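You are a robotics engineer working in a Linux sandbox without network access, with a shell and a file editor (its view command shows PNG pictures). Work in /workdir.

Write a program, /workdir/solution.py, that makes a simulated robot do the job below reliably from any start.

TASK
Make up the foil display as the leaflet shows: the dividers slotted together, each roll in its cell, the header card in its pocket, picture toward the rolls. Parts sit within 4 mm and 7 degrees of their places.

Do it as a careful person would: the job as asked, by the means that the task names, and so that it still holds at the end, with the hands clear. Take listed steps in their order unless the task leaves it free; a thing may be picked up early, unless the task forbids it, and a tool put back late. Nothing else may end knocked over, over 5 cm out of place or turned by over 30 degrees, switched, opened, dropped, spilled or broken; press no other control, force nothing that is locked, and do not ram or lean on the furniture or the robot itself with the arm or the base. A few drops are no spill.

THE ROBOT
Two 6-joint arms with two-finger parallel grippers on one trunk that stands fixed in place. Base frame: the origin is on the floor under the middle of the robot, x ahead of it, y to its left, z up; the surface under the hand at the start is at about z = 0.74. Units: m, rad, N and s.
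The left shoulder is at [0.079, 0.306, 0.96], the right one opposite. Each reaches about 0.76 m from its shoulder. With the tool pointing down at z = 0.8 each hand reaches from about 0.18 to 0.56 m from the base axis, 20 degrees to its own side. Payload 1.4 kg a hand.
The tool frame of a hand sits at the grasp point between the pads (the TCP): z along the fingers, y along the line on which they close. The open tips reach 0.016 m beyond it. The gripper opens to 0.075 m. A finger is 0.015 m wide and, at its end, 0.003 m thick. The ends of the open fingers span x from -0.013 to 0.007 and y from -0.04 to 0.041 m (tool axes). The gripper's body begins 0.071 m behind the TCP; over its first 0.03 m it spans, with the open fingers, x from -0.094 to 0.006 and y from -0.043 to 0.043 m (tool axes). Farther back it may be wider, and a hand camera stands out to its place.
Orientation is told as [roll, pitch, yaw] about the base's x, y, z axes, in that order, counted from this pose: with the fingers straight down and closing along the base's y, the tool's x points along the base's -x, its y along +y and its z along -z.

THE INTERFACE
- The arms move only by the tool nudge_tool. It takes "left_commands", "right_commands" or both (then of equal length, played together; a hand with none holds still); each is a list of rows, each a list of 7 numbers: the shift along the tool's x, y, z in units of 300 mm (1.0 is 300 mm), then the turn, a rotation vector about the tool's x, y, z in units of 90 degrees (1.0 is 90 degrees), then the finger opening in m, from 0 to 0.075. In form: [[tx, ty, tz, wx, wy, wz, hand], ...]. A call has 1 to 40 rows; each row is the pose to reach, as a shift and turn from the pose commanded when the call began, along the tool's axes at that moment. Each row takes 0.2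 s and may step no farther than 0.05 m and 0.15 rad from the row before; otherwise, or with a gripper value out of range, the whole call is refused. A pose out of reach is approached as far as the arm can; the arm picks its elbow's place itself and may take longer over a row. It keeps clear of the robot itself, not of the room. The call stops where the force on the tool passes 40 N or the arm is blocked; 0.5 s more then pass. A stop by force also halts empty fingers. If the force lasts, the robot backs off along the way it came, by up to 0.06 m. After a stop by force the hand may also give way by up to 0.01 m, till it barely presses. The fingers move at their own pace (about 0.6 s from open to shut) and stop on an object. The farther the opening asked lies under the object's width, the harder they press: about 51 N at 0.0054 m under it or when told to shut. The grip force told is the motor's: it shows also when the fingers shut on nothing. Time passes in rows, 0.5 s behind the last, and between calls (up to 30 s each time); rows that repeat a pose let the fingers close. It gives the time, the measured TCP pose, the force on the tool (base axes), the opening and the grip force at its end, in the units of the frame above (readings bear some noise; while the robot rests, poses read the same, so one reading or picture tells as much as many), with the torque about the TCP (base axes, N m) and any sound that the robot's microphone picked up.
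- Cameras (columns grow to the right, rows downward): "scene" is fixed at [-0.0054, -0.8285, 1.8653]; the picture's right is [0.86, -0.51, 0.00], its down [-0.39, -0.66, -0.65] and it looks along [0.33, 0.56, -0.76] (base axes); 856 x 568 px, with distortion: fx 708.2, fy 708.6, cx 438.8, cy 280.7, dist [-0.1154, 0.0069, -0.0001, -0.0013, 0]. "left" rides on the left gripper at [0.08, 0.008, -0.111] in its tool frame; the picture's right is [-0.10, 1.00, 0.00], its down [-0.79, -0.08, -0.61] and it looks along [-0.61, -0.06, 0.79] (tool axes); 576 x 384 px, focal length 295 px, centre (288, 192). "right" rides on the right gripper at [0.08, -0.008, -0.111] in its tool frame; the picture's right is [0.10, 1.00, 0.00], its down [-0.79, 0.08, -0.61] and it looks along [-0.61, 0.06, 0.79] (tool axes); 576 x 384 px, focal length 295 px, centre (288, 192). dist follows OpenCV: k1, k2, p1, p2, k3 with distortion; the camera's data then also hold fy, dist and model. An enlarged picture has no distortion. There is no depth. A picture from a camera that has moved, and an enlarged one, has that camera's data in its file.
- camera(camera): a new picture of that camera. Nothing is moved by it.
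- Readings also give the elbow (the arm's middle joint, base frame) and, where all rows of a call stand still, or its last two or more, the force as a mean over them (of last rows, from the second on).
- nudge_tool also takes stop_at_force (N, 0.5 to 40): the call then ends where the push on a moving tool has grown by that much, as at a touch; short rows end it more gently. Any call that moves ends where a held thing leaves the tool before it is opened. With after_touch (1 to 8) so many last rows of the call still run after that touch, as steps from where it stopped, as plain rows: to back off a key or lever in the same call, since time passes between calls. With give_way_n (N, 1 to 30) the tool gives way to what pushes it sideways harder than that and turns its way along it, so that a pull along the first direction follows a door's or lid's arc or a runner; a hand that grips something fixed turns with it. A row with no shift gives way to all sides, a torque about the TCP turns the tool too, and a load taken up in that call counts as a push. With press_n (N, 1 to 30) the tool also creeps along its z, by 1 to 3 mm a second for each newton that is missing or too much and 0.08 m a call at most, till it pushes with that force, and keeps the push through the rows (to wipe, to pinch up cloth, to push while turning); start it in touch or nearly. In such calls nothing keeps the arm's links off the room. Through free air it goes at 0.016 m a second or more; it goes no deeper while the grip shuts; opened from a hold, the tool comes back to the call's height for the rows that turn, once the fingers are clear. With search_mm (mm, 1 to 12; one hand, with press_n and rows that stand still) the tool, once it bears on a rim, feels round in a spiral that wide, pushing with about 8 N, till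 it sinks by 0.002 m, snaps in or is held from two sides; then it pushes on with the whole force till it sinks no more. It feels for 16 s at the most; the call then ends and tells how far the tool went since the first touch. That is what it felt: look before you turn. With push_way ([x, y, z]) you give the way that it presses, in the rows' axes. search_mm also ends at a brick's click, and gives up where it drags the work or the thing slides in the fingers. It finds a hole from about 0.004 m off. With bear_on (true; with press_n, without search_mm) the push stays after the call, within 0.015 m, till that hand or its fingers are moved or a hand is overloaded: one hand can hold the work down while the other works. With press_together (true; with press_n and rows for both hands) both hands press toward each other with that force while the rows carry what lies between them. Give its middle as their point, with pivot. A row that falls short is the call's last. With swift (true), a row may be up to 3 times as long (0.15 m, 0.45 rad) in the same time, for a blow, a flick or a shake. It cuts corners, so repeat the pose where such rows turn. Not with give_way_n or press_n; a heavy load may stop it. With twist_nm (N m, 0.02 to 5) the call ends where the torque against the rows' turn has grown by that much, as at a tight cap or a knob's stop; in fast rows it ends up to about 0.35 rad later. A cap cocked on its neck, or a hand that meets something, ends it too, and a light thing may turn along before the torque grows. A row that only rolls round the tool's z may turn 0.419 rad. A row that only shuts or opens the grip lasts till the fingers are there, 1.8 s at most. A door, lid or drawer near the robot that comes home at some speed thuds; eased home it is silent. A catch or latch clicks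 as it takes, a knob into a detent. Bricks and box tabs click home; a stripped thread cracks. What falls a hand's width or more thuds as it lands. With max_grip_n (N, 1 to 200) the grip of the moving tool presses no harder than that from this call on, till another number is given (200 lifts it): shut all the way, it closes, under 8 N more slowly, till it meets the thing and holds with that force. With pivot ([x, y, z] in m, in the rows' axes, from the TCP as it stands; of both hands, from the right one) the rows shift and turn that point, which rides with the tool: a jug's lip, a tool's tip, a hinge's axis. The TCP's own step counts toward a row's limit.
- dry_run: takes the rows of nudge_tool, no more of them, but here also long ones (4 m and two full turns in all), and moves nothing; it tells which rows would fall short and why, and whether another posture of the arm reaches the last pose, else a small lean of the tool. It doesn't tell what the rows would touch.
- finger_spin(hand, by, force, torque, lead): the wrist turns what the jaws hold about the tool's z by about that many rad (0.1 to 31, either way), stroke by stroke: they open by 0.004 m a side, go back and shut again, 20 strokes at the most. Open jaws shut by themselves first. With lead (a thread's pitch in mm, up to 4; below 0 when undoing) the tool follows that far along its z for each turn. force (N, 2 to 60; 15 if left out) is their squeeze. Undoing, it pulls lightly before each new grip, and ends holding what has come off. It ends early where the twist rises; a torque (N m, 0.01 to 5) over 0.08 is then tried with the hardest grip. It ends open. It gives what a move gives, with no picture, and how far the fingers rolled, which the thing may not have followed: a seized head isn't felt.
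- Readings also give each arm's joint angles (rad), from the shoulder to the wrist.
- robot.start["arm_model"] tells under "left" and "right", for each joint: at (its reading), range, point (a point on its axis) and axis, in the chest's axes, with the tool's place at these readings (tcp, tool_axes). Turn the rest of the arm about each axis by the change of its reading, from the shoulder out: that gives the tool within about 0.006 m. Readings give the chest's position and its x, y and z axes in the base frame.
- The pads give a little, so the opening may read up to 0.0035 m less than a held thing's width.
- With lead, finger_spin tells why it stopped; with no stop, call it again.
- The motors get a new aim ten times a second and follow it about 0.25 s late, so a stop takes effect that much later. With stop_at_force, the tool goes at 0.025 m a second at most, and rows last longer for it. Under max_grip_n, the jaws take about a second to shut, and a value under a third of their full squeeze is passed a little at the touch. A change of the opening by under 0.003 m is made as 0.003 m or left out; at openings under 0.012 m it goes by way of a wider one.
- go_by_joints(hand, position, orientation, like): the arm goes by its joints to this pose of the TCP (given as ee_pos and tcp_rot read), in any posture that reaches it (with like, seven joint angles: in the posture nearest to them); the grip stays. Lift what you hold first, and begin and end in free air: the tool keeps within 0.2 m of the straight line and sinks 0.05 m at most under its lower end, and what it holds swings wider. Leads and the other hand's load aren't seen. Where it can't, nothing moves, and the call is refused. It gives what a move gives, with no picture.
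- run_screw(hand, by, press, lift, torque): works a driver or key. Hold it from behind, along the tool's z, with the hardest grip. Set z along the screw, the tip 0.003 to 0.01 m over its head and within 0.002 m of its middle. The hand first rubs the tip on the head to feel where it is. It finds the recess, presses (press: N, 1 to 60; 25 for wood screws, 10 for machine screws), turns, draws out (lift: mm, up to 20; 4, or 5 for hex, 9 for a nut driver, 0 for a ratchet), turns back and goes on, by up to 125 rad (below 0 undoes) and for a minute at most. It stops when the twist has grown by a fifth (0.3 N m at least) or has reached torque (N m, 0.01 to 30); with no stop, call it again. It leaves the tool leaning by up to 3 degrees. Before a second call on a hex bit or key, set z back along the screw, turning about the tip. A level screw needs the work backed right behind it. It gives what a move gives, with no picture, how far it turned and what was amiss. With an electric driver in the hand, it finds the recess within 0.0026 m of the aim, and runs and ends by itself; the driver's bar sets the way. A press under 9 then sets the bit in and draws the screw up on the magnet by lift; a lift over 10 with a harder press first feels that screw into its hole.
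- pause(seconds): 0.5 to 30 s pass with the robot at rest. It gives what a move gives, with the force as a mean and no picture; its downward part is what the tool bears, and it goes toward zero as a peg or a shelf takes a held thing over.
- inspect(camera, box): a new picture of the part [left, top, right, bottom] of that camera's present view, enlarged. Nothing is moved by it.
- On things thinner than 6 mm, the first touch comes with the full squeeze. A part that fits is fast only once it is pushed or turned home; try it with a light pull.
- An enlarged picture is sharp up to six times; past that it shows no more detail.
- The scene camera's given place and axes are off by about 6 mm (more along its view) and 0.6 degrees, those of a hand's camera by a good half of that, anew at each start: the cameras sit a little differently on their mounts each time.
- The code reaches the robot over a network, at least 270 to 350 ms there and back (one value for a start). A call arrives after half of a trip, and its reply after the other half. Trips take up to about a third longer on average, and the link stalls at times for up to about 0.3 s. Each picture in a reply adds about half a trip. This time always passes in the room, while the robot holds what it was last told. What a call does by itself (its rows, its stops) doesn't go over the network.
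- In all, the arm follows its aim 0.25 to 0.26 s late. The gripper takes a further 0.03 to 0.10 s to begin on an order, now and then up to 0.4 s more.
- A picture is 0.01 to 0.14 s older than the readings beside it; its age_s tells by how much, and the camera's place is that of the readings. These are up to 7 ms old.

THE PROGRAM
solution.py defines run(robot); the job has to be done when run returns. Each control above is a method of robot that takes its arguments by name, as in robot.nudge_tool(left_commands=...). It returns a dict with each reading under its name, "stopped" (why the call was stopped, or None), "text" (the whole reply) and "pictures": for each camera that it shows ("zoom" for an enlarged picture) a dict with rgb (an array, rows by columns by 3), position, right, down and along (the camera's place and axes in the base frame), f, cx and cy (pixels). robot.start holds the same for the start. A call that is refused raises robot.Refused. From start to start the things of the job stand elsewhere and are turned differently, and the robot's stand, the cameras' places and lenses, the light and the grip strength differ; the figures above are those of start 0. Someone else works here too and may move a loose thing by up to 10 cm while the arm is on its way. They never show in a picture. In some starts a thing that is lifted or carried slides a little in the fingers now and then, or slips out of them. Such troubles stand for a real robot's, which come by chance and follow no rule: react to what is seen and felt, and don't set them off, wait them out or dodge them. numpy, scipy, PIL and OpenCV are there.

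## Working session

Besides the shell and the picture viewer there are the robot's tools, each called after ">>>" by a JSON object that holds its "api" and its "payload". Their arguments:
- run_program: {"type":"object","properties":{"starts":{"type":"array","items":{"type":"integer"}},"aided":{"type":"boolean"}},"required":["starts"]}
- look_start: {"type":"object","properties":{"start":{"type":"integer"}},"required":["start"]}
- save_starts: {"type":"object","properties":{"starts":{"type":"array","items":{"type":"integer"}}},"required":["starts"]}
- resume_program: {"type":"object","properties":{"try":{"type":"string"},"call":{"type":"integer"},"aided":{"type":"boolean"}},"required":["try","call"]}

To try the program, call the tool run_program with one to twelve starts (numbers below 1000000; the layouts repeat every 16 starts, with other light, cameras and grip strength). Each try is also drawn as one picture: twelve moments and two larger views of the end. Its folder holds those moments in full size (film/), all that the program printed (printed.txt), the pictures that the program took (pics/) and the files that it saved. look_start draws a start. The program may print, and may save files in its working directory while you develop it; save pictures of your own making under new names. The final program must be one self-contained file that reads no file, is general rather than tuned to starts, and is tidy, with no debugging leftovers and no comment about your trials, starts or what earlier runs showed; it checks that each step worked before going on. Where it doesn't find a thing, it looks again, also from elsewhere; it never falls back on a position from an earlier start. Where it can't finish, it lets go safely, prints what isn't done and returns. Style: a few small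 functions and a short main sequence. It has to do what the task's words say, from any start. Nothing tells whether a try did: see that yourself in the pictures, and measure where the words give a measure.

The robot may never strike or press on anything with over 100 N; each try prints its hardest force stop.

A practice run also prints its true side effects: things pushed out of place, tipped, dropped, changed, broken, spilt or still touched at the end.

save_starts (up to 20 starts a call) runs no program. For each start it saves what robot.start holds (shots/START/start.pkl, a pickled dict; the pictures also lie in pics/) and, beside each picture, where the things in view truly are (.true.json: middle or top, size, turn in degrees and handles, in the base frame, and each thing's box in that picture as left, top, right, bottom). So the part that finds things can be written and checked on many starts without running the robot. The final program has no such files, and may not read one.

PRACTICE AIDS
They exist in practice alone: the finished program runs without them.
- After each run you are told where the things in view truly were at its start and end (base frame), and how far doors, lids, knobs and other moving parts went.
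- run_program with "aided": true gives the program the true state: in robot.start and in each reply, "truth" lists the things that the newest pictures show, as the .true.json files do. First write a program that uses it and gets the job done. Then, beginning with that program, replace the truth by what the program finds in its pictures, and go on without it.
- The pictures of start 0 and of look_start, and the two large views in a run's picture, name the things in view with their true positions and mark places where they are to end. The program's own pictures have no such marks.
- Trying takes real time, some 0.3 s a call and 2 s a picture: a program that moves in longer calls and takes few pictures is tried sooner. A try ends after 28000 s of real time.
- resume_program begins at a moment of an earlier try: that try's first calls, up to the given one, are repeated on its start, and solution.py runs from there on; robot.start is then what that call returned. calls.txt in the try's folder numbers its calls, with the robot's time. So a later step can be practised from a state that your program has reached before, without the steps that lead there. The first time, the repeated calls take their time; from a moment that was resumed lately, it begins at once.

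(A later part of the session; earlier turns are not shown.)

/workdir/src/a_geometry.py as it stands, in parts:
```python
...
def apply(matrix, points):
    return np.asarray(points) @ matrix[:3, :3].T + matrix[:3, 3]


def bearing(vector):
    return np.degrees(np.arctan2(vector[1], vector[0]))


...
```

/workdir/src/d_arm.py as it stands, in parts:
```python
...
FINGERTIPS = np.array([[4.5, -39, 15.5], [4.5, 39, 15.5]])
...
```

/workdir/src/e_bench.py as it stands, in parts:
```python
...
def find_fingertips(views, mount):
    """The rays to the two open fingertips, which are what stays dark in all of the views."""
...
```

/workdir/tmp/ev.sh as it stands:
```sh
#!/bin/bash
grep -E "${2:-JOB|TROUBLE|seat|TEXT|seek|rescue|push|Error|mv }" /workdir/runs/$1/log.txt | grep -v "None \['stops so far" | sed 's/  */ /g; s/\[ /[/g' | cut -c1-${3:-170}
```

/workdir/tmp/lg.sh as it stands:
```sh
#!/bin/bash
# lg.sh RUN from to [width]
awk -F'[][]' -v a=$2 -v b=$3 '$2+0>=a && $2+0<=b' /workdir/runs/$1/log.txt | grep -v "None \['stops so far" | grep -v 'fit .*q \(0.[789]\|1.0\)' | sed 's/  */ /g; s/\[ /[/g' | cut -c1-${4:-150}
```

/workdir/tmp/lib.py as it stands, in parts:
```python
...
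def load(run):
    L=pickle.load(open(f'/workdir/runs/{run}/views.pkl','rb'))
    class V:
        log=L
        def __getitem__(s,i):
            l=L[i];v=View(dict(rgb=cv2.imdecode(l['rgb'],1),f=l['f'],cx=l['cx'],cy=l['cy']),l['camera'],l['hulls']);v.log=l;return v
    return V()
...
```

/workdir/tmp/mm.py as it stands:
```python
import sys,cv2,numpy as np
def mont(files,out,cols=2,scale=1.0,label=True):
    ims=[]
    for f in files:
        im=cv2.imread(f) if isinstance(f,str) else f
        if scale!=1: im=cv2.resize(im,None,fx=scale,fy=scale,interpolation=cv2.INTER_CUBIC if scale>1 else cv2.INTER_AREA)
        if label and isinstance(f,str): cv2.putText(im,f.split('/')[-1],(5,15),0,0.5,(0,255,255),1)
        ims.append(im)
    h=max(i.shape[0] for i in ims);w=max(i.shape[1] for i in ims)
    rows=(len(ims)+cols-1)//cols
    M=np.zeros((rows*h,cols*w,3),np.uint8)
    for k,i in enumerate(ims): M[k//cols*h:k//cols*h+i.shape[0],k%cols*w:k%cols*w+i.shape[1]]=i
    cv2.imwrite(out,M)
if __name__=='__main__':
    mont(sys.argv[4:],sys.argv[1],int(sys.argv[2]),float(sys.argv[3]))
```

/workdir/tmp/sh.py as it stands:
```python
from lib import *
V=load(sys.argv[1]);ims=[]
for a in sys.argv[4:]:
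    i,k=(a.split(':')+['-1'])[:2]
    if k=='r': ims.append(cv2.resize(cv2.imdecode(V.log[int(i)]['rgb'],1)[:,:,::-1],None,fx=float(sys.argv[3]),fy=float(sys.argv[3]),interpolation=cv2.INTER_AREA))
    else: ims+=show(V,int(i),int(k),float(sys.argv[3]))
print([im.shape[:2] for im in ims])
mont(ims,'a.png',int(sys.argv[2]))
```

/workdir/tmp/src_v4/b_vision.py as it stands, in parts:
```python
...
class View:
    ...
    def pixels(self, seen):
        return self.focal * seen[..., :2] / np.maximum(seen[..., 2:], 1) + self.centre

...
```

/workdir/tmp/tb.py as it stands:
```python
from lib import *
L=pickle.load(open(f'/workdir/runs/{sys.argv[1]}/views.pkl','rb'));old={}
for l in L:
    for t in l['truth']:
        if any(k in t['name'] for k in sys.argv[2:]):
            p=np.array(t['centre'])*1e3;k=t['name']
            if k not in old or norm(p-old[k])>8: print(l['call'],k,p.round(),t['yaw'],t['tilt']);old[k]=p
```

>>> {"api": "run_program", "payload": {"starts": [30,31,33,34,36,41,38,43], "aided": true}}

```text
start 30: the program ran to its end; ended at 461 s after 285 calls; force stops 0; side effects: none; picture: runs/040_start30/film.png
truly, at the start (base frame, m): display box middle [0.578, 0.012, 0.762], turned -117.0 degrees; slotted divider middle [0.418, 0.285, 0.766], turned -119.0 degrees; slotted divider middle [0.458, 0.263, 0.766], turned -119.0 degrees; slotted divider middle [0.497, 0.241, 0.766], turned -119.0 degrees; slotted divider middle [0.536, 0.22, 0.766], turned -119.0 degrees; header card middle [0.574, 0.199, 0.821], turned -119.0 degrees; gold foil roll middle [0.532, -0.343, 0.772], turned -117.0 degrees; silver foil roll middle [0.367, -0.155, 0.772], turned -114.0 degrees; orange foil roll middle [0.705, -0.119, 0.772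], turned -86.0 degrees; red foil roll middle [0.365, -0.244, 0.772], turned -95.0 degrees; pink foil roll middle [0.645, -0.141, 0.772], turned -74.0 degrees; purple foil roll middle [0.609, -0.244, 0.772], turned -91.0 degrees; blue foil roll middle [0.47, -0.252, 0.772], turned -62.0 degrees; green foil roll middle [0.672, -0.286, 0.772], turned -96.0 degrees; black foil roll middle [0.518, -0.175, 0.772], turned -105.0 degrees; slotted rest middle [0.497, 0.241, 0.749], turned -119.0 degrees
truly, at the end (base frame, m): display box middle [0.577, 0.006, 0.762], turned -118.0 degrees; slotted divider middle [0.591, -0.002, 0.764], turned 62.0 degrees; slotted divider middle [0.313, -0.012, 0.76], turned 129.0 degrees; slotted divider middle [0.492, 0.247, 0.766], turned -118.0 degrees; slotted divider middle [0.532, 0.226, 0.766], turned -118.0 degrees; header card middle [0.572, 0.204, 0.821], turned -118.0 degrees; gold foil roll middle [0.532, -0.343, 0.772], turned -117.0 degrees; silver foil roll middle [0.367, -0.155, 0.772], turned -114.0 degrees; orange foil roll middle [0.705, -0.119, 0.772], turned -86.0 degrees; red foil roll middle [0.365, -0.244, 0.772], turned -95.0 degrees; pink foil roll middle [0.645, -0.141, 0.772], turned -74.0 degrees; purple foil roll middle [0.609, -0.244, 0.772], turned -91.0 degrees; blue foil roll middle [0.47, -0.252, 0.772], turned -62.0 degrees; green foil roll middle [0.672, -0.286, 0.772], turned -96.0 degrees; black foil roll middle [0.518, -0.175, 0.772], turned -105.0 degrees; slotted rest middle [0.492, 0.247, 0.749], turned -118.0 degrees
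Trying again: the right camera cannot get to see the place.
Trying again: the right camera cannot get to see the place.
Trying again: the right hand is held up.
Trying again: the right hand is held up.
Trying again: the right hand is held up.
Trying again: the right hand is held up.
Trying again: the right hand is held up.
Stopped: the divider 2 could not be put in.
Not done: the right hand is held up.
Not done: the right hand is held up.
Not done: the right hand is held up.
Not done: the right hand is held up.
Not put in: divider 2, divider 3, divider 4, gold roll, silver roll, orange roll, red roll, pink roll, purple roll, blue roll, green roll, black roll, header card.

start 31: the program ran to its end; ended at 29 s after 29 calls; force stops 0; side effects: none; picture: runs/040_start31/film.png
truly, at the start (base frame, m): display box middle [0.444, -0.084, 0.762], turned -110.0 degrees; slotted divider middle [0.394, 0.256, 0.766], turned -109.0 degrees; slotted divider middle [0.437, 0.241, 0.766], turned -109.0 degrees; slotted divider middle [0.479, 0.227, 0.766], turned -109.0 degrees; slotted divider middle [0.522, 0.212, 0.766], turned -109.0 degrees; header card middle [0.562, 0.198, 0.821], turned -109.0 degrees; gold foil roll middle [0.451, -0.378, 0.772], turned -80.0 degrees; silver foil roll middle [0.303, -0.12, 0.772], turned -80.0 degrees; orange foil roll middle [0.576, -0.266, 0.772], turned -78.0 degrees; red foil roll middle [0.304, -0.239, 0.772], turned -71.0 degrees; pink foil roll middle [0.586, -0.185, 0.772], turned -85.0 degrees; purple foil roll middle [0.452, -0.317, 0.772], turned -91.0 degrees; blue foil roll middle [0.371, -0.31, 0.772], turned -98.0 degrees; green foil roll middle [0.636, -0.377, 0.772], turned -64.0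 degrees; black foil roll middle [0.46, -0.256, 0.772], turned -65.0 degrees; small letter t block middle [0.37, 0.49, 0.752], turned -98.0 degrees
truly, at the end (base frame, m): display box middle [0.444, -0.084, 0.762], turned -110.0 degrees; slotted divider middle [0.394, 0.256, 0.766], turned -109.0 degrees; slotted divider middle [0.437, 0.241, 0.766], turned -109.0 degrees; slotted divider middle [0.479, 0.227, 0.766], turned -109.0 degrees; slotted divider middle [0.522, 0.212, 0.766], turned -109.0 degrees; header card middle [0.562, 0.198, 0.821], turned -109.0 degrees; gold foil roll middle [0.451, -0.378, 0.772], turned -80.0 degrees; silver foil roll middle [0.303, -0.12, 0.772], turned -80.0 degrees; orange foil roll middle [0.576, -0.266, 0.772], turned -78.0 degrees; red foil roll middle [0.304, -0.239, 0.772], turned -71.0 degrees; pink foil roll middle [0.586, -0.185, 0.772], turned -85.0 degrees; purple foil roll middle [0.452, -0.317, 0.772], turned -91.0 degrees; blue foil roll middle [0.371, -0.31, 0.772], turned -98.0 degrees; green foil roll middle [0.636, -0.377, 0.772], turned -64.0 degrees; black foil roll middle [0.46, -0.256, 0.772], turned -65.0 degrees; small letter t block middle [0.37, 0.49, 0.752], turned -98.0 degrees
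Stopped: the right camera cannot get to see the place.
Not put in: divider 1, divider 2, divider 3, divider 4, gold roll, silver roll, orange roll, red roll, pink roll, purple roll, blue roll, green roll, black roll, header card.

start 33: the program ran to its end; ended at 3017 s after 1138 calls; force stops 0; side effects: none; picture: runs/040_start33/film.png
truly, at the start (base frame, m): display box middle [0.526, -0.031, 0.762], turned -114.0 degrees; slotted divider middle [0.435, 0.19, 0.766], turned -54.0 degrees; slotted divider middle [0.471, 0.217, 0.766], turned -54.0 degrees; slotted divider middle [0.508, 0.243, 0.766], turned -54.0 degrees; slotted divider middle [0.544, 0.269, 0.766], turned -54.0 degrees; header card middle [0.579, 0.294, 0.821], turned -54.0 degrees; gold foil roll middle [0.506, -0.324, 0.772], turned -88.0 degrees; silver foil roll middle [0.365, -0.143, 0.772], turned -69.0 degrees; orange foil roll middle [0.584, -0.217, 0.772], turned -105.0 degrees; red foil roll middle [0.309, -0.217, 0.772], turned -106.0 degrees; pink foil roll middle [0.534, -0.158, 0.772], turned -95.0 degrees; purple foil roll middle [0.518, -0.239, 0.772], turned -127.0 degrees; blue foil roll middle [0.433, -0.252, 0.772], turned -114.0 degrees; green foil roll middle [0.611, -0.342, 0.772], turned -98.0 degrees; black foil roll middle [0.463, -0.163, 0.772], turned -95.0 degrees; slotted rest middle [0.508, 0.243, 0.749], turned -54.0 degrees
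truly, at the end (base frame, m): display box middle [0.517, -0.044, 0.762], turned -106.0 degrees; slotted divider middle [0.533, -0.048, 0.764], turned -106.0 degrees; slotted divider middle [0.492, -0.036, 0.764], turned -106.0 degrees; slotted divider middle [0.507, -0.062, 0.764], turned -15.0 degrees; slotted divider middle [0.518, -0.021, 0.764], turned -16.0 degrees; header card middle [0.578, -0.062, 0.819], turned -106.0 degrees; gold foil roll middle [0.563, -0.011, 0.776], turned -56.0 degrees; silver foil roll middle [0.552, -0.052, 0.776], turned -62.0 degrees; orange foil roll middle [0.541, -0.092, 0.776], turned -172.0 degrees; red foil roll middle [0.522, 0.001, 0.776], turned -107.0 degrees; pink foil roll middle [0.511, -0.041, 0.776], turned -81.0 degrees; purple foil roll middle [0.5, -0.084, 0.776], turned -105.0 degrees; blue foil roll middle [0.482, 0.013, 0.776], turned -91.0 degrees; green foil roll middle [0.47, -0.029, 0.776], turned -63.0 degrees; black foil roll middle [0.459, -0.072, 0.776], turned -86.0 degrees; small letter t block middle [0.37, 0.54, 0.752], turned -98.0 degrees
Trying again: something slipped from the right hand.
Trying again: something slipped from the right hand.
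Trying again: something slipped from the right hand.
Trying again: the header card does not go in.
Trying again: the header card does not go in.
Trying again: the header card does not go in.
The display is made up.

start 34: the program ran to its end; ended at 1345 s after 634 calls; force stops 0; side effects: none; picture: runs/040_start34/film.png
truly, at the start (base frame, m): display box middle [0.492, -0.02, 0.762], turned -126.0 degrees; slotted divider middle [0.465, 0.206, 0.766], turned -98.0 degrees; slotted divider middle [0.509, 0.2, 0.766], turned -98.0 degrees; slotted divider middle [0.554, 0.193, 0.766], turned -98.0 degrees; slotted divider middle [0.598, 0.187, 0.766], turned -98.0 degrees; header card middle [0.64, 0.181, 0.821], turned -98.0 degrees; gold foil roll middle [0.519, -0.313, 0.772], turned -112.0 degrees; silver foil roll middle [0.355, -0.126, 0.772], turned -119.0 degrees; orange foil roll middle [0.616, -0.237, 0.772], turned -83.0 degrees; red foil roll middle [0.328, -0.201, 0.772], turned -96.0 degrees; pink foil roll middle [0.666, -0.041, 0.772], turned -101.0 degrees; purple foil roll middle [0.423, -0.161, 0.772], turned -110.0 degrees; blue foil roll middle [0.384, -0.243, 0.772], turned -95.0 degrees; green foil roll middle [0.594, -0.331, 0.772], turned -54.0 degrees; black foil roll middle [0.643, -0.138, 0.772], turned -58.0 degrees; small letter t block middle [0.42, 0.54, 0.752], turned -98.0 degrees
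truly, at the end (base frame, m): display box middle [0.478, -0.036, 0.762], turned -125.0 degrees; slotted divider middle [0.492, -0.044, 0.764], turned -125.0 degrees; slotted divider middle [0.457, -0.02, 0.764], turned -125.0 degrees; slotted divider middle [0.462, -0.05, 0.764], turned -35.0 degrees; slotted divider middle [0.487, -0.015, 0.764], turned -35.0 degrees; header card middle [0.533, -0.074, 0.819], turned -125.0 degrees; gold foil roll middle [0.533, -0.021, 0.776], turned -98.0 degrees; silver foil roll middle [0.511, -0.055, 0.776], turned -141.0 degrees; orange foil roll middle [0.486, -0.09, 0.776], turned -77.0 degrees; red foil roll middle [0.499, 0.004, 0.776], turned -103.0 degrees; pink foil roll middle [0.474, -0.033, 0.776], turned -102.0 degrees; purple foil roll middle [0.448, -0.067, 0.776], turned -116.0 degrees; blue foil roll middle [0.464, 0.028, 0.776], turned -91.0 degrees; green foil roll middle [0.439, -0.007, 0.776], turned -40.0 degrees; black foil roll middle [0.417, -0.041, 0.776], turned -54.0 degrees; small letter t block middle [0.42, 0.54, 0.752], turned -98.0 degrees
The display is made up.

start 36: the program ran to its end; ended at 1117 s after 571 calls; force stops 0; side effects: none; picture: runs/040_start36/film.png
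truly, at the start (base frame, m): display box middle [0.5, 0.023, 0.762], turned -116.0 degrees; slotted divider middle [0.405, 0.233, 0.766], turned -84.0 degrees; slotted divider middle [0.45, 0.238, 0.766], turned -84.0 degrees; slotted divider middle [0.494, 0.243, 0.766], turned -84.0 degrees; slotted divider middle [0.539, 0.248, 0.766], turned -84.0 degrees; header card middle [0.581, 0.252, 0.821], turned -84.0 degrees; gold foil roll middle [0.491, -0.253, 0.772], turned -106.0 degrees; silver foil roll middle [0.403, -0.125, 0.772], turned -118.0 degrees; orange foil roll middle [0.574, -0.194, 0.772], turned -74.0 degrees; red foil roll middle [0.293, -0.217, 0.772], turned -63.0 degrees; pink foil roll middle [0.562, -0.127, 0.772], turned -83.0 degrees; purple foil roll middle [0.499, -0.164, 0.772], turned -99.0 degrees; blue foil roll middle [0.421, -0.21, 0.772], turned -52.0 degrees; green foil roll middle [0.566, -0.295, 0.772], turned -81.0 degrees; black foil roll middle [0.475, -0.11, 0.772], turned -90.0 degrees; small letter t block middle [0.37, 0.59, 0.752], turned -98.0 degrees
truly, at the end (base frame, m): display box middle [0.503, 0.023, 0.762], turned -110.0 degrees; slotted divider middle [0.518, 0.017, 0.764], turned -111.0 degrees; slotted divider middle [0.478, 0.033, 0.764], turned -110.0 degrees; slotted divider middle [0.491, 0.005, 0.764], turned -22.0 degrees; slotted divider middle [0.506, 0.045, 0.764], turned -20.0 degrees; header card middle [0.583, 0.25, 0.821], turned -85.0 degrees; gold foil roll middle [0.554, 0.048, 0.776], turned -83.0 degrees; silver foil roll middle [0.541, 0.012, 0.776], turned -123.0 degrees; orange foil roll middle [0.521, -0.032, 0.776], turned -62.0 degrees; red foil roll middle [0.293, -0.217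, 0.772], turned -63.0 degrees; pink foil roll middle [0.562, -0.127, 0.772], turned -83.0 degrees; purple foil roll middle [0.499, -0.164, 0.772], turned -99.0 degrees; blue foil roll middle [0.421, -0.21, 0.772], turned -52.0 degrees; green foil roll middle [0.566, -0.295, 0.772], turned -81.0 degrees; black foil roll middle [0.475, -0.11, 0.772], turned -90.0 degrees; slotted rest middle [0.489, 0.24, 0.749], turned -85.0 degrees
Trying again: the fingers do not get round the red roll.
Trying again: the fingers do not get round the red roll.
Trying again: the fingers do not get round the red roll.
Trying again: the fingers do not get round the red roll.
Trying again: the fingers do not get round the red roll.
Trying again: the fingers do not get round the red roll.
Stopped: the red roll could not be put in.
Not put in: red roll, pink roll, purple roll, blue roll, green roll, black roll, header card.

start 41: the program ran to its end; ended at 1706 s after 745 calls; force stops 0; side effects: none; picture: runs/040_start41/film.png
truly, at the start (base frame, m): display box middle [0.447, -0.025, 0.762], turned -125.0 degrees; slotted divider middle [0.313, 0.302, 0.766], turned -116.0 degrees; slotted divider middle [0.353, 0.282, 0.766], turned -116.0 degrees; slotted divider middle [0.394, 0.263, 0.766], turned -116.0 degrees; slotted divider middle [0.434, 0.243, 0.766], turned -116.0 degrees; header card middle [0.473, 0.225, 0.821], turned -116.0 degrees; gold foil roll middle [0.488, -0.353, 0.772], turned -76.0 degrees; silver foil roll middle [0.391, -0.158, 0.772], turned -93.0 degrees; orange foil roll middle [0.566, -0.25, 0.772], turned -76.0 degrees; red foil roll middle [0.285, -0.312, 0.772], turned -67.0 degrees; pink foil roll middle [0.583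, -0.05, 0.772], turned -118.0 degrees; purple foil roll middle [0.578, -0.163, 0.772], turned -68.0 degrees; blue foil roll middle [0.299, -0.222, 0.772], turned -98.0 degrees; green foil roll middle [0.662, -0.225, 0.772], turned -64.0 degrees; black foil roll middle [0.461, -0.181, 0.772], turned -118.0 degrees; slotted rest middle [0.394, 0.263, 0.749], turned -116.0 degrees
truly, at the end (base frame, m): display box middle [0.436, -0.029, 0.762], turned -124.0 degrees; slotted divider middle [0.451, -0.039, 0.764], turned 56.0 degrees; slotted divider middle [0.415, -0.015, 0.764], turned 56.0 degrees; slotted divider middle [0.421, -0.044, 0.764], turned -36.0 degrees; slotted divider middle [0.445, -0.01, 0.764], turned -35.0 degrees; header card middle [0.488, -0.064, 0.819], turned -124.0 degrees; gold foil roll middle [0.492, -0.013, 0.776], turned -57.0 degrees; silver foil roll middle [0.467, -0.05, 0.776], turned -105.0 degrees; orange foil roll middle [0.444, -0.087, 0.776], turned -67.0 degrees; red foil roll middle [0.459, 0.009, 0.776], turned -48.0 degrees; pink foil roll middle [0.433, -0.027, 0.776], turned -133.0 degrees; purple foil roll middle [0.408, -0.062, 0.776], turned -70.0 degrees; blue foil roll middle [0.421, 0.033, 0.776], turned -107.0 degrees; green foil roll middle [0.397, -0.001, 0.776], turned -61.0 degrees; black foil roll middle [0.376, -0.037, 0.776], turned -123.0 degrees; slotted rest middle [0.391, 0.266, 0.749], turned -115.0 degrees
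The display is made up.

start 38: the program ran to its end; ended at 599 s after 263 calls; force stops 0; side effects: none; picture: runs/040_start38/film.png
truly, at the start (base frame, m): display box middle [0.436, 0.02, 0.762], turned -124.0 degrees; slotted divider middle [0.391, 0.29, 0.766], turned -93.0 degrees; slotted divider middle [0.436, 0.287, 0.766], turned -93.0 degrees; slotted divider middle [0.481, 0.285, 0.766], turned -93.0 degrees; slotted divider middle [0.526, 0.282, 0.766], turned -93.0 degrees; header card middle [0.568, 0.28, 0.821], turned -93.0 degrees; gold foil roll middle [0.455, -0.321, 0.772], turned -66.0 degrees; silver foil roll middle [0.292, -0.115, 0.772], turned -105.0 degrees; orange foil roll middle [0.55, -0.245, 0.772], turned -89.0 degrees; red foil roll middle [0.302, -0.19, 0.772], turned -59.0 degrees; pink foil roll middle [0.571, -0.179, 0.772], turned -100.0 degrees; purple foil roll middle [0.385, -0.136, 0.772], turned -68.0 degrees; blue foil roll middle [0.35, -0.255, 0.772], turned -79.0 degrees; green foil roll middle [0.567, -0.316, 0.772], turned -102.0 degrees; black foil roll middle [0.481, -0.184, 0.772], turned -116.0 degrees; slotted rest middle [0.481, 0.285, 0.749], turned -93.0 degrees
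truly, at the end (base frame, m): display box middle [0.511, 0.001, 0.762], turned -126.0 degrees; slotted divider middle [0.393, 0.307, 0.766], turned -98.0 degrees; slotted divider middle [0.433, 0.277, 0.766], turned -98.0 degrees; slotted divider middle [0.478, 0.272, 0.766], turned -98.0 degrees; slotted divider middle [0.522, 0.266, 0.766], turned -98.0 degrees; header card middle [0.563, 0.26, 0.821], turned -98.0 degrees; gold foil roll middle [0.455, -0.321, 0.772], turned -66.0 degrees; silver foil roll middle [0.292, -0.115, 0.772], turned -105.0 degrees; orange foil roll middle [0.55, -0.245, 0.772], turned -89.0 degrees; red foil roll middle [0.302, -0.19, 0.772], turned -59.0 degrees; pink foil roll middle [0.571, -0.179, 0.772], turned -100.0 degrees; purple foil roll middle [0.385, -0.136, 0.772], turned -68.0 degrees; blue foil roll middle [0.35, -0.255, 0.772], turned -79.0 degrees; green foil roll middle [0.567, -0.316, 0.772], turned -102.0 degrees; black foil roll middle [0.481, -0.184, 0.772], turned -116.0 degrees; slotted rest middle [0.478, 0.271, 0.749], turned -98.0 degrees
Trying again: the box is not where it was.
Trying again: the fingers missed the box.
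Trying again: the fingers missed the box.
Trying again: the fingers missed the box.
Trying again: the fingers missed the box.
Trying again: the fingers missed the box.
Stopped: the divider 1 could not be put in.
Not done: the box cannot be pushed back.
Not put in: divider 1, divider 2, divider 3, divider 4, gold roll, silver roll, orange roll, red roll, pink roll, purple roll, blue roll, green roll, black roll, header card.

start 43: the program ran to its end; ended at 1319 s after 666 calls; force stops 0; side effects: none; picture: runs/040_start43/film.png
truly, at the start (base frame, m): display box middle [0.51, 0.069, 0.762], turned -102.0 degrees; slotted divider middle [0.412, 0.279, 0.766], turned -63.0 degrees; slotted divider middle [0.452, 0.299, 0.766], turned -63.0 degrees; slotted divider middle [0.492, 0.32, 0.766], turned -63.0 degrees; slotted divider middle [0.532, 0.34, 0.766], turned -63.0 degrees; header card middle [0.57, 0.36, 0.821], turned -63.0 degrees; gold foil roll middle [0.476, -0.269, 0.772], turned -88.0 degrees; silver foil roll middle [0.385, -0.12, 0.772], turned -70.0 degrees; orange foil roll middle [0.624, -0.081, 0.772], turned -70.0 degrees; red foil roll middle [0.373, -0.275, 0.772], turned -86.0 degrees; pink foil roll middle [0.636, 0.002, 0.772], turned -96.0 degrees; purple foil roll middle [0.532, -0.147, 0.772], turned -79.0 degrees; blue foil roll middle [0.29, -0.122, 0.772], turned -96.0 degrees; green foil roll middle [0.626, -0.21, 0.772], turned -55.0 degrees; black foil roll middle [0.472, -0.141, 0.772], turned -85.0 degrees; small letter t block middle [0.37, 0.59, 0.752], turned -98.0 degrees
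truly, at the end (base frame, m): display box middle [0.499, 0.084, 0.762], turned -88.0 degrees; slotted divider middle [0.516, 0.085, 0.764], turned -89.0 degrees; slotted divider middle [0.473, 0.083, 0.764], turned -89.0 degrees; slotted divider middle [0.495, 0.063, 0.764], turned 2.0 degrees; slotted divider middle [0.494, 0.105, 0.764], turned 3.0 degrees; header card middle [0.566, 0.087, 0.819], turned -88.0 degrees; gold foil roll middle [0.537, 0.128, 0.776], turned -46.0 degrees; silver foil roll middle [0.537, 0.088, 0.776], turned -55.0 degrees; orange foil roll middle [0.536, 0.04, 0.776], turned -42.0 degrees; red foil roll middle [0.493, 0.124, 0.776], turned -40.0 degrees; pink foil roll middle [0.496, 0.085, 0.776], turned -77.0 degrees; purple foil roll middle [0.494, 0.039, 0.776], turned -40.0 degrees; blue foil roll middle [0.45, 0.126, 0.776], turned -99.0 degrees; green foil roll middle [0.45, 0.081, 0.776], turned -18.0 degrees; black foil roll middle [0.452, 0.038, 0.776], turned -59.0 degrees; slotted rest middle [0.49, 0.314, 0.749], turned -64.0 degrees
Trying again: the purple roll is not where it was.
The display is made up.
```

```bash
cd /workdir; S='s/out of reach, approached as far as the arm can//; s/TEXT None//'; tmp/lg.sh 040_start31 0 30 200 | sed "$S"; ls runs/040_start31; sed -n '8,24p' runs/040_start31/calls.txt | cut -c1-200; echo; tmp/ev.sh 040_start30 "JOB|TROUBLE|grasped|TEXT|mv |STUCK" 330 | sed "$S" | cut -c1-200 | head -32
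```

```text
[4] search box 0 0.66 [428. -94.] -24
[4] fit box [0] q 0.49 moved [-6.6 1.9 -5.2 1.3 0.2 1.9] 0.2s
calls.txt
film
film.png
log.txt
pics
printed.txt
solution.py
states.pkl
views.pkl
8 11.2 s dry_run
9 14.5 s nudge_tool
10 14.9 s inspect
11 15.7 s dry_run
12 18.0 s nudge_tool
13 18.5 s inspect
14 19.3 s dry_run
15 19.7 s dry_run
16 20.1 s dry_run
17 20.5 s dry_run
18 20.9 s dry_run
19 21.3 s dry_run
20 21.6 s dry_run
21 22.1 s dry_run
22 22.4 s dry_run
23 22.8 s dry_run
24 23.2 s dry_run

[76] JOB divider 1
[82] grasped divider 1 w 2.0 [-0.7 -0.7 -0.4 -0.1 -0.2 -0.1]
[84] mv l 2 to [364.5 310.6 779.2] miss [13.7 -5.3 0.2] dj [0.1 0.2 -0.2 -2.9 -1. 1.4] span 268 F [2.5 -2.1 -0.4] w 2.0 j [1.2 19.1 131. 18.1 108.3 63.5]
[96] grasped box w 3.6 [0.4 -0.6 2.1 -0.1 0. 0.3]
[110] grasped divider 1 w 2.0 [-0.4 -0.7 2. -0.1 -0.1 -0.5]
[133] TROUBLE the right camera cannot get to see the place
[136]  ['right hand : row 4 (row 4: joint 4 at its end (1 is at the shoulder); short by 0.005 m and 0.0 rad)']
[136] mv r 6 to [86.2 94. 1008.3] miss [0.3 0.1 -13.7] dj [-0.2 -0.6 3.8 -3.9 -0.8 -0.9] span 453 F [0. -2.3 -1.1] w 75.0 j [93.7 27.3 68.3 91.4 133.6 94.5]
[137]  ["right hand : row 2 (row 2: the arm would meet the robot's body; short by 0.023 m and 0.035 rad)"]
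[137] mv r 20 to [270. -320. 990.] miss [-169.7 381.8 4.8] dj [95.6 31.2 -30.9 14.7 43.6 93.6] span 324 F [-1. 3.5 0.4] w 75.0 j [-4.6 -12.1 113.5 69. 88.5 -2.2]
[173] JOB divider 2
[180] grasped divider 2 w 2.0 [-1.4 -0.6 1.1 0.2 -0.6 -0.3]
[203] TROUBLE the right camera cannot get to see the place
[206]  ['right hand : row 5 (row 5: joint 4 at its end (1 is at the shoulder); short by 0.008 m and 0.0 rad)']
[207]  ["right hand : row 2 (row 2: the arm would meet the robot's body; short by 0.03 m and 0.035 rad)"]
[207] mv r 20 to [270. -320. 990.] miss [-174.9 388.3 10. ] dj [96.3 31.9 -33.1 15.6 43.5 94. ] span 324 F [-0.7 2.6 0.5] w 75.0 j [-4.6 -12.1 113.5 69. 88.5 -2.2]
[208]  ["right hand : row 1 (row 1: the arm would meet the robot's body; short by 0.027 m and 0.052 rad)"]
[208] mv r 20 to [270. -320. 990.] miss [-174.9 388.8 9.7] dj [96.3 31.9 -33. 15.4 43.5 94. ] span 324 F [-0.2 2.2 -0.2] w 75.0 j [-4.6 -12.1 113.5 69. 88.5 -2.2]
[209]  ["right hand : row 1 (row 1: the arm would meet the robot's body; short by 0.027 m and 0.052 rad)"]
[209] mv r 20 to [270. -320. 990.] miss [-174.9 388.8 9.7] dj [96.3 31.9 -33. 15.4 43.5 94. ] span 324 F [-0.9 1.7 0.6] w 75.0 j [-4.6 -12.1 113.5 69. 88.5 -2.2]
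[210]  ["right hand : row 1 (row 1: the arm would meet the robot's body; short by 0.027 m and 0.052 rad)"]
[210] mv r 20 to [270. -320. 990.] miss [-174.9 388.8 9.7] dj [96.3 31.9 -33. 15.4 43.5 94.1] span 324 F [-0.7 3.2 1.5] w 75.0 j [-4.6 -12.1 113.5 69. 88.5 -2.2]
[211]  ["right hand : row 1 (row 1: the arm would meet the robot's body; short by 0.027 m and 0.052 rad)"]
[211] mv r 20 to [270. -320. 990.] miss [-174.9 388.7 9.7] dj [96.3 31.9 -33. 15.4 43.5 94.1] span 324 F [-1.3 2. 1.2] w 75.0 j [-4.6 -12.1 113.5 69. 88.5 -2.2]
[211] TROUBLE the right hand is held up
[213]  ["right hand : row 1 (row 1: the arm would meet the robot's body; short by 0.007 m and 0.0 rad)"]
[213] mv r 6 to [96. 68.6 1034.7] miss [-0.9 0.2 -35. ] dj [-0. -0.6 8.8 -8.2 0. -0. ] span 446 F [-0.7 2.7 0.9] w 75.0 j [91.8 20.4 71.7 92.6 132. 91.9]
[214]  ["right hand : row 1 (row 1: the arm would meet the robot's body; short by 0.028 m and 0.035 rad)"]
[214] mv r 19 to [270. -320. 990.] miss [-174.9 388.6 9.8] dj [96.3 31.9 -33. 15.4 43.5 94.1] span 324 F [-0.2 1.5 0.1] w 75.0 j [-4.6 -12.1 113.5 69. 88.5 -2.2]
[215]  ["right hand : row 1 (row 1: the arm would meet the robot's body; short by 0.027 m and 0.052 rad)"]
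[215] mv r 20 to [270. -320. 990.] miss [-174.9 388.6 9.8] dj [96.3 31.9 -33. 15.4 43.5 94.1] span 324 F [0.3 1.9 1.1] w 75.0 j [-4.6 -12.1 113.5 69. 88.5 -2.2]
[216]  ["right hand : row 1 (row 1: the arm would meet the robot's body; short by 0.027 m and 0.052 rad)"]
```

```bash
cd /workdir && S='s/out of reach, approached as far as the arm can//; s/TEXT None//'; tmp/ev.sh 040_start36 "JOB red|TROUBLE|TEXT|mv " 330 | sed "$S" | cut -c1-220 | head -9; echo; tmp/ev.sh 040_start38 "calib|JOB|TROUBLE|grasped|TEXT|mv |fit box" 330 | sed "$S" | cut -c1-200 | sed -n '14,36p'; python3 tmp/tb.py 040_start38 box rest divider | head -20
```

```text
[71] mv l 8 to [336.3 234.5 778.7] miss [13.7 1.4 0.3] dj [-0.2 0.3 -0.4 -2.4 0.5 -1.6] span 267 F [4.5 1.6 0.6] w 1.9 j [10.4 20.5 130.7 23.9 70.7 -71.7]
[360] JOB red roll
[365]  ["right hand : row 9 (row 9: the arm would meet the robot's body; short by 0.005 m and 0.0 rad)"]
[365] TROUBLE the fingers do not get round the red roll
[395]  ["right hand : row 8 (row 8: the arm would meet the robot's body; short by 0.005 m and 0.0 rad)"]
[395] TROUBLE the fingers do not get round the red roll
[434]  ["right hand : row 9 (row 9: the arm would meet the robot's body; short by 0.005 m and 0.0 rad)"]
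[434] TROUBLE the fingers do not get round the red roll
[464]  ["right hand : row 8 (row 8: the arm would meet the robot's body; short by 0.006 m and 0.0 rad)"]

[38] fit box [11] q 0.93 moved [-0.6 -3.7 -2.2 0. 0.2 -0.4] 0.0s
[41] fit box [12] q 0.89 moved [-1.2 4.1 2.1 0.2 0.2 0.5] 0.0s
[44] fit box [13] q 0.86 moved [-1.2 -2.2 -0.8 -0.3 0.2 -0.3] 0.0s
[47] fit box [14] q 0.89 moved [-2.1 -2.9 0.2 -0.2 -0. -0.3] 0.0s
[50] fit box [15] q 0.97 moved [-1.1 -1.2 -0.6 0. -0.2 -0.2] 0.1s
[50] calib miss 7.9 n 14 0.4s box [435.6 16.1] -34.1
[64] JOB divider 1
[70] grasped divider 1 w 1.9 [-1.2 2.5 -1.9 -0.5 -0.1 -0.1]
[84] grasped divider 1 w 1.9 [-0.5 2.3 0.3 -0.7 -0.1 -0.4]
[98] grasped divider 1 w 1.9 [-1.2 2.3 -0.9 -0.8 -0.1 0.5]
[100] mv l 2 to [324. 309.8 776.1] miss [11.9 -4.4 0.8] dj [0.3 0.1 -0.3 -2.3 -1. -0.4] span 236 F [4.8 -0.3 -0.8] w 1.9 j [-1.2 14.1 138.4 25. 75.7 -99.3]
[109] fit box [26] q 0.08 moved [-2.8 7.6 -0.9 0.2 0.3 -0.3] 1.0s
[109] TROUBLE the box is not where it was
[118] fit box [27] q 0.81 moved [-0.3 2.9 0. -1.4 -0.2 0.7] 0.1s
[118] fit box [27] q 0.51 moved [6.2 5. 1.5 -0.3 1.6 0.6] 1.0s
[128] grasped divider 1 w 1.9 [-0.5 3.4 -1.1 -1.2 -0.2 0.2]
[142] grasped divider 1 w 2.2 [-0.2 1.8 -0.8 -0.7 0.3 -0.3]
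[153] fit box [33] q 0.93 moved [5.1 -3.1 2. 1.7 -0.2 1. ] 0.1s
[156] grasped box w 7.4 [-0.3 -0.5 1.5 -0.2 -0.3 -0.2]
[156] TROUBLE the fingers missed the box
[165] fit box [34] q 0.90 moved [0.1 -0.2 -1. -0.1 -0.1 1.1] 0.2s
[165] fit box [34] q 0.58 moved [3.2 4.6 0.6 0. 0.3 1.1] 1.3s
[175] grasped divider 1 w 2.2 [-1. 2.6 -0.3 -0.6 -0. -0.2]
4 display box [436.  20. 762.] -124.0 0
4 slotted divider [391. 290. 766.] -93.0 0
4 slotted divider [436. 287. 766.] -93.0 0
4 slotted divider [481. 285. 766.] -93.0 180
4 slotted divider [526. 282. 766.] -93.0 180
4 slotted rest [481. 285. 749.] -93.0 0
7 slotted divider [391. 290. 766.] -93.0 0
7 slotted divider [436. 287. 766.] -93.0 0
7 slotted divider [481. 285. 766.] -93.0 180
7 slotted divider [526. 282. 766.] -93.0 180
10 slotted divider [391. 290. 766.] -93.0 0
10 slotted divider [436. 287. 766.] -93.0 0
10 slotted divider [481. 285. 766.] -93.0 180
10 slotted divider [526. 282. 766.] -93.0 180
13 slotted divider [391. 290. 766.] -93.0 0
13 slotted divider [436. 287. 766.] -93.0 0
13 slotted divider [481. 285. 766.] -93.0 180
13 slotted divider [526. 282. 766.] -93.0 180
16 slotted divider [391. 290. 766.] -93.0 0
16 slotted divider [436. 287. 766.] -93.0 0Exception ignored on flushing sys.stdout:
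BrokenPipeError: [Errno 32] Broken pipe
```

```bash
cd /workdir && grep -hE "calib miss" runs/04*/log.txt runs/039*/log.txt | awk '{printf "%s ", $4}'; echo; tmp/ev.sh 040_start38 "calib|left \[|right \[" | tail -3; tmp/ev.sh 040_start38 "fit box" | head -17 | awk '{printf "%s ", $6}'; echo; cd tmp; python3 - <<'E'
from lib import *
np.set_printoptions(precision=1)
V=load('040_start38')
for l in V.log[14:40]:
    for f in l['fits'][:1]:
        n=f['group'][0][0];tr=[t for t in l['truth'] if n in t['name']]
        print(l['call'],n,f['where'][:3,3],'%.1f q %.2f'%(bearing(f['where'][:,0]),f['q']),'true',[(np.array(t['centre'])*1e3,t['yaw']+90) for t in tr],'cam',l['camera'][:3,3].round())
E
python3 sh.py 040_start38 2 0.9 33 31; cp a.png b.png; python3 -c "
import cv2,numpy as np
a=cv2.imread('b.png');s=cv2.imread('/workdir/start0/pics/000_scene.png');s=cv2.resize(s,None,fx=a.shape[1]/s.shape[1],fy=a.shape[1]/s.shape[1]);cv2.imwrite('a.png',np.vstack([a,s]))"
```

```text
3.0 2.3 1.9 1.5 7.9 2.2 1.8 2.4 1.7 8.0 2.3 3.0 2.6 
[50] calib miss 7.9 n 14 0.4s box [435.6 16.1] -34.1
[50] right [-0.7 -0.2 0.8 -0.1 -0. 1.8] mount [0.3 -3.2 1.8] [0.1 0.1 0.1]
[50] left [-0.8 -1.4 0.9 4.5 -4.9 1.3] mount [-11.4 -3.3 4.9] [1.4 -0.5 2.8]
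0.88 0.47 0.97 0.95 0.93 0.97 0.88 0.85 0.90 0.85 0.44 0.88 0.95 0.93 0.89 0.86 0.89 
47 box [430.9  18.8 740.2] -34.5 q 0.89 true [(array([436.,  20., 762.]), -34.0)] cam [ 426.  154. 1059.]
50 box [432.3  19.9 739.4] -34.4 q 0.97 true [(array([436.,  20., 762.]), -34.0)] cam [ 351.  272. 1030.]
53 rest [484.5 287.5 733.6] -3.0 q 0.78 true [(array([481., 285., 749.]), -3.0)] cam [ 235.  279. 1121.]
67 rest [473.5 281.1 738.1] -3.0 q 0.89 true [(array([481., 285., 749.]), -3.0)] cam [404. 399. 902.]
78 rest [446.2 292.  732.9] -4.8 q 0.72 true [(array([441., 288., 749.]), -5.0)] cam [ 188.  298. 1052.]
81 rest [433.1 285.9 737.4] -5.2 q 0.76 true [(array([441., 288., 749.]), -5.0)] cam [369. 406. 905.]
92 rest [445.3 291.3 734. ] -5.6 q 0.75 true [(array([440., 288., 749.]), -6.0)] cam [ 191.  299. 1051.]
95 rest [431.4 285.4 737.6] -6.2 q 0.92 true [(array([440., 288., 749.]), -6.0)] cam [370. 405. 905.]
106 rest [439.7 291.6 732.7] -7.7 q 0.65 true [(array([434., 287., 749.]), -8.0)] cam [ 180.  300. 1051.]
109 box [437.5  24.  739.1] -34.4 q 0.08 true [(array([517.,  17., 762.]), -36.0)] cam [338. 166. 893.]
118 box [517.5  12.5 740. ] -36.3 q 0.81 true [(array([517.,  17., 762.]), -36.0)] cam [ 246. -143. 1120.]
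122 rest [437.6 294.  731.1] -7.7 q 0.67 true [(array([434., 287., 749.]), -8.0)] cam [ 193.  299. 1120.]
125 rest [425.  286.1 736.9] -8.4 q 0.80 true [(array([434., 287., 749.]), -8.0)] cam [367. 409. 900.]
136 rest [438.7 290.  732.7] -9.1 q 0.67 true [(array([433., 286., 749.]), -10.0)] cam [ 182.  299. 1051.]
139 rest [424.2 284.6 736.9] -9.6 q 0.79 true [(array([433., 286., 749.]), -10.0)] cam [370. 409. 904.]
150 rest [432.2 293.4 732.2] -10.7 q 0.69 true [(array([425., 289., 749.]), -11.0)] cam [ 174.  299. 1051.]
153 box [519.8   7.  742.1] -35.4 q 0.93 true [(array([517.,  17., 762.]), -36.0)] cam [428. 167. 896.]
165 box [516.    9.7 739. ] -35.9 q 0.90 true [(array([516.,  15., 762.]), -36.0)] cam [ 314. -131. 1121.]
169 rest [428.9 295.  730.9] -11.0 q 0.66 true [(array([425., 289., 749.]), -11.0)] cam [ 186.  297. 1122.]
172 rest [416.1 286.9 737.2] -11.2 q 0.78 true [(array([425., 289., 749.]), -11.0)] cam [367. 415. 899.]
183 rest [430.1 293.7 732.3] -11.7 q 0.70 true [(array([424., 289., 749.]), -12.0)] cam [ 175.  301. 1051.]
186 box [518.7   3.6 742.1] -35.4 q 0.89 true [(array([516.,  15., 762.]), -36.0)] cam [423. 161. 893.]
198 box [514.7   5.8 739.1] -36.0 q 0.92 true [(array([514.,  11., 762.]), -36.0)] cam [ 314. -132. 1123.]
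[(346, 518), (346, 518)]
```

View /workdir/tmp/a.png

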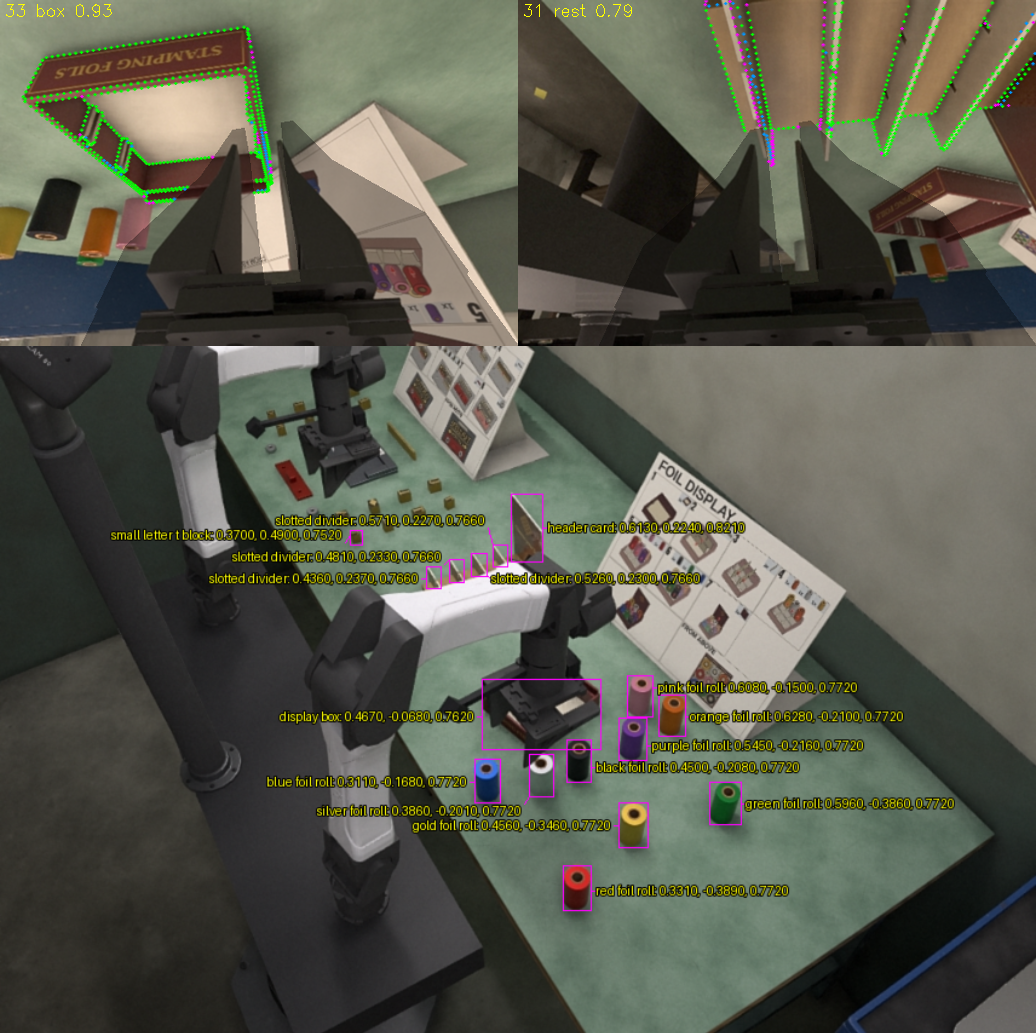

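```bash
cd /workdir/tmp && cat > f1.py <<'E'
from lib import *
ims=[]
for run,name,ids in(('040_start38','left',range(9,16)),('039_start29','left',range(9,16)),('039_start29','right',range(1,8)),('040_start33','left',range(9,16))):
    V=load(run);vs=[V[i] for i in ids];S,M,F=pickle.load(open(f'/workdir/runs/{run}/calib.pkl','rb'))
    tips=find_fingertips(vs,M[name]);grey=np.max([v.rgb.mean(2) for v in vs],0)
    im=cv2.cvtColor(np.uint8(np.clip(grey*1.5,0,255)),cv2.COLOR_GRAY2BGR)
    for p in vs[0].pixels(tips): cv2.circle(im,tuple(np.int32(p)),3,(0,0,255),1)
    for p in vs[0].pixels(apply(inv(M[name]),FINGERTIPS)): cv2.circle(im,tuple(np.int32(p)),2,(0,255,0),1);cv2.rectangle(im,tuple(np.int32(p-40)),tuple(np.int32(p+40)),(0,255,0))
    print(run,name,grey.shape,vs[0].pixels(tips)-vs[0].pixels(apply(inv(M[name]),FINGERTIPS)))
    ims.append(im[150:])
mont(ims,'a.png',2)
E
python3 f1.py
```

```text
040_start38 left (384, 576) [[ -7.43  -1.04]
 [ 31.89 -35.66]]
039_start29 left (384, 576) [[ 9.96 -4.58]
 [ 7.9  -2.29]]
039_start29 right (384, 576) [[-37.78 -10.14]
 [  4.28  -2.81]]
040_start33 left (384, 576) [[  3.93 -10.1 ]
 [ 14.77 -10.8 ]]
```

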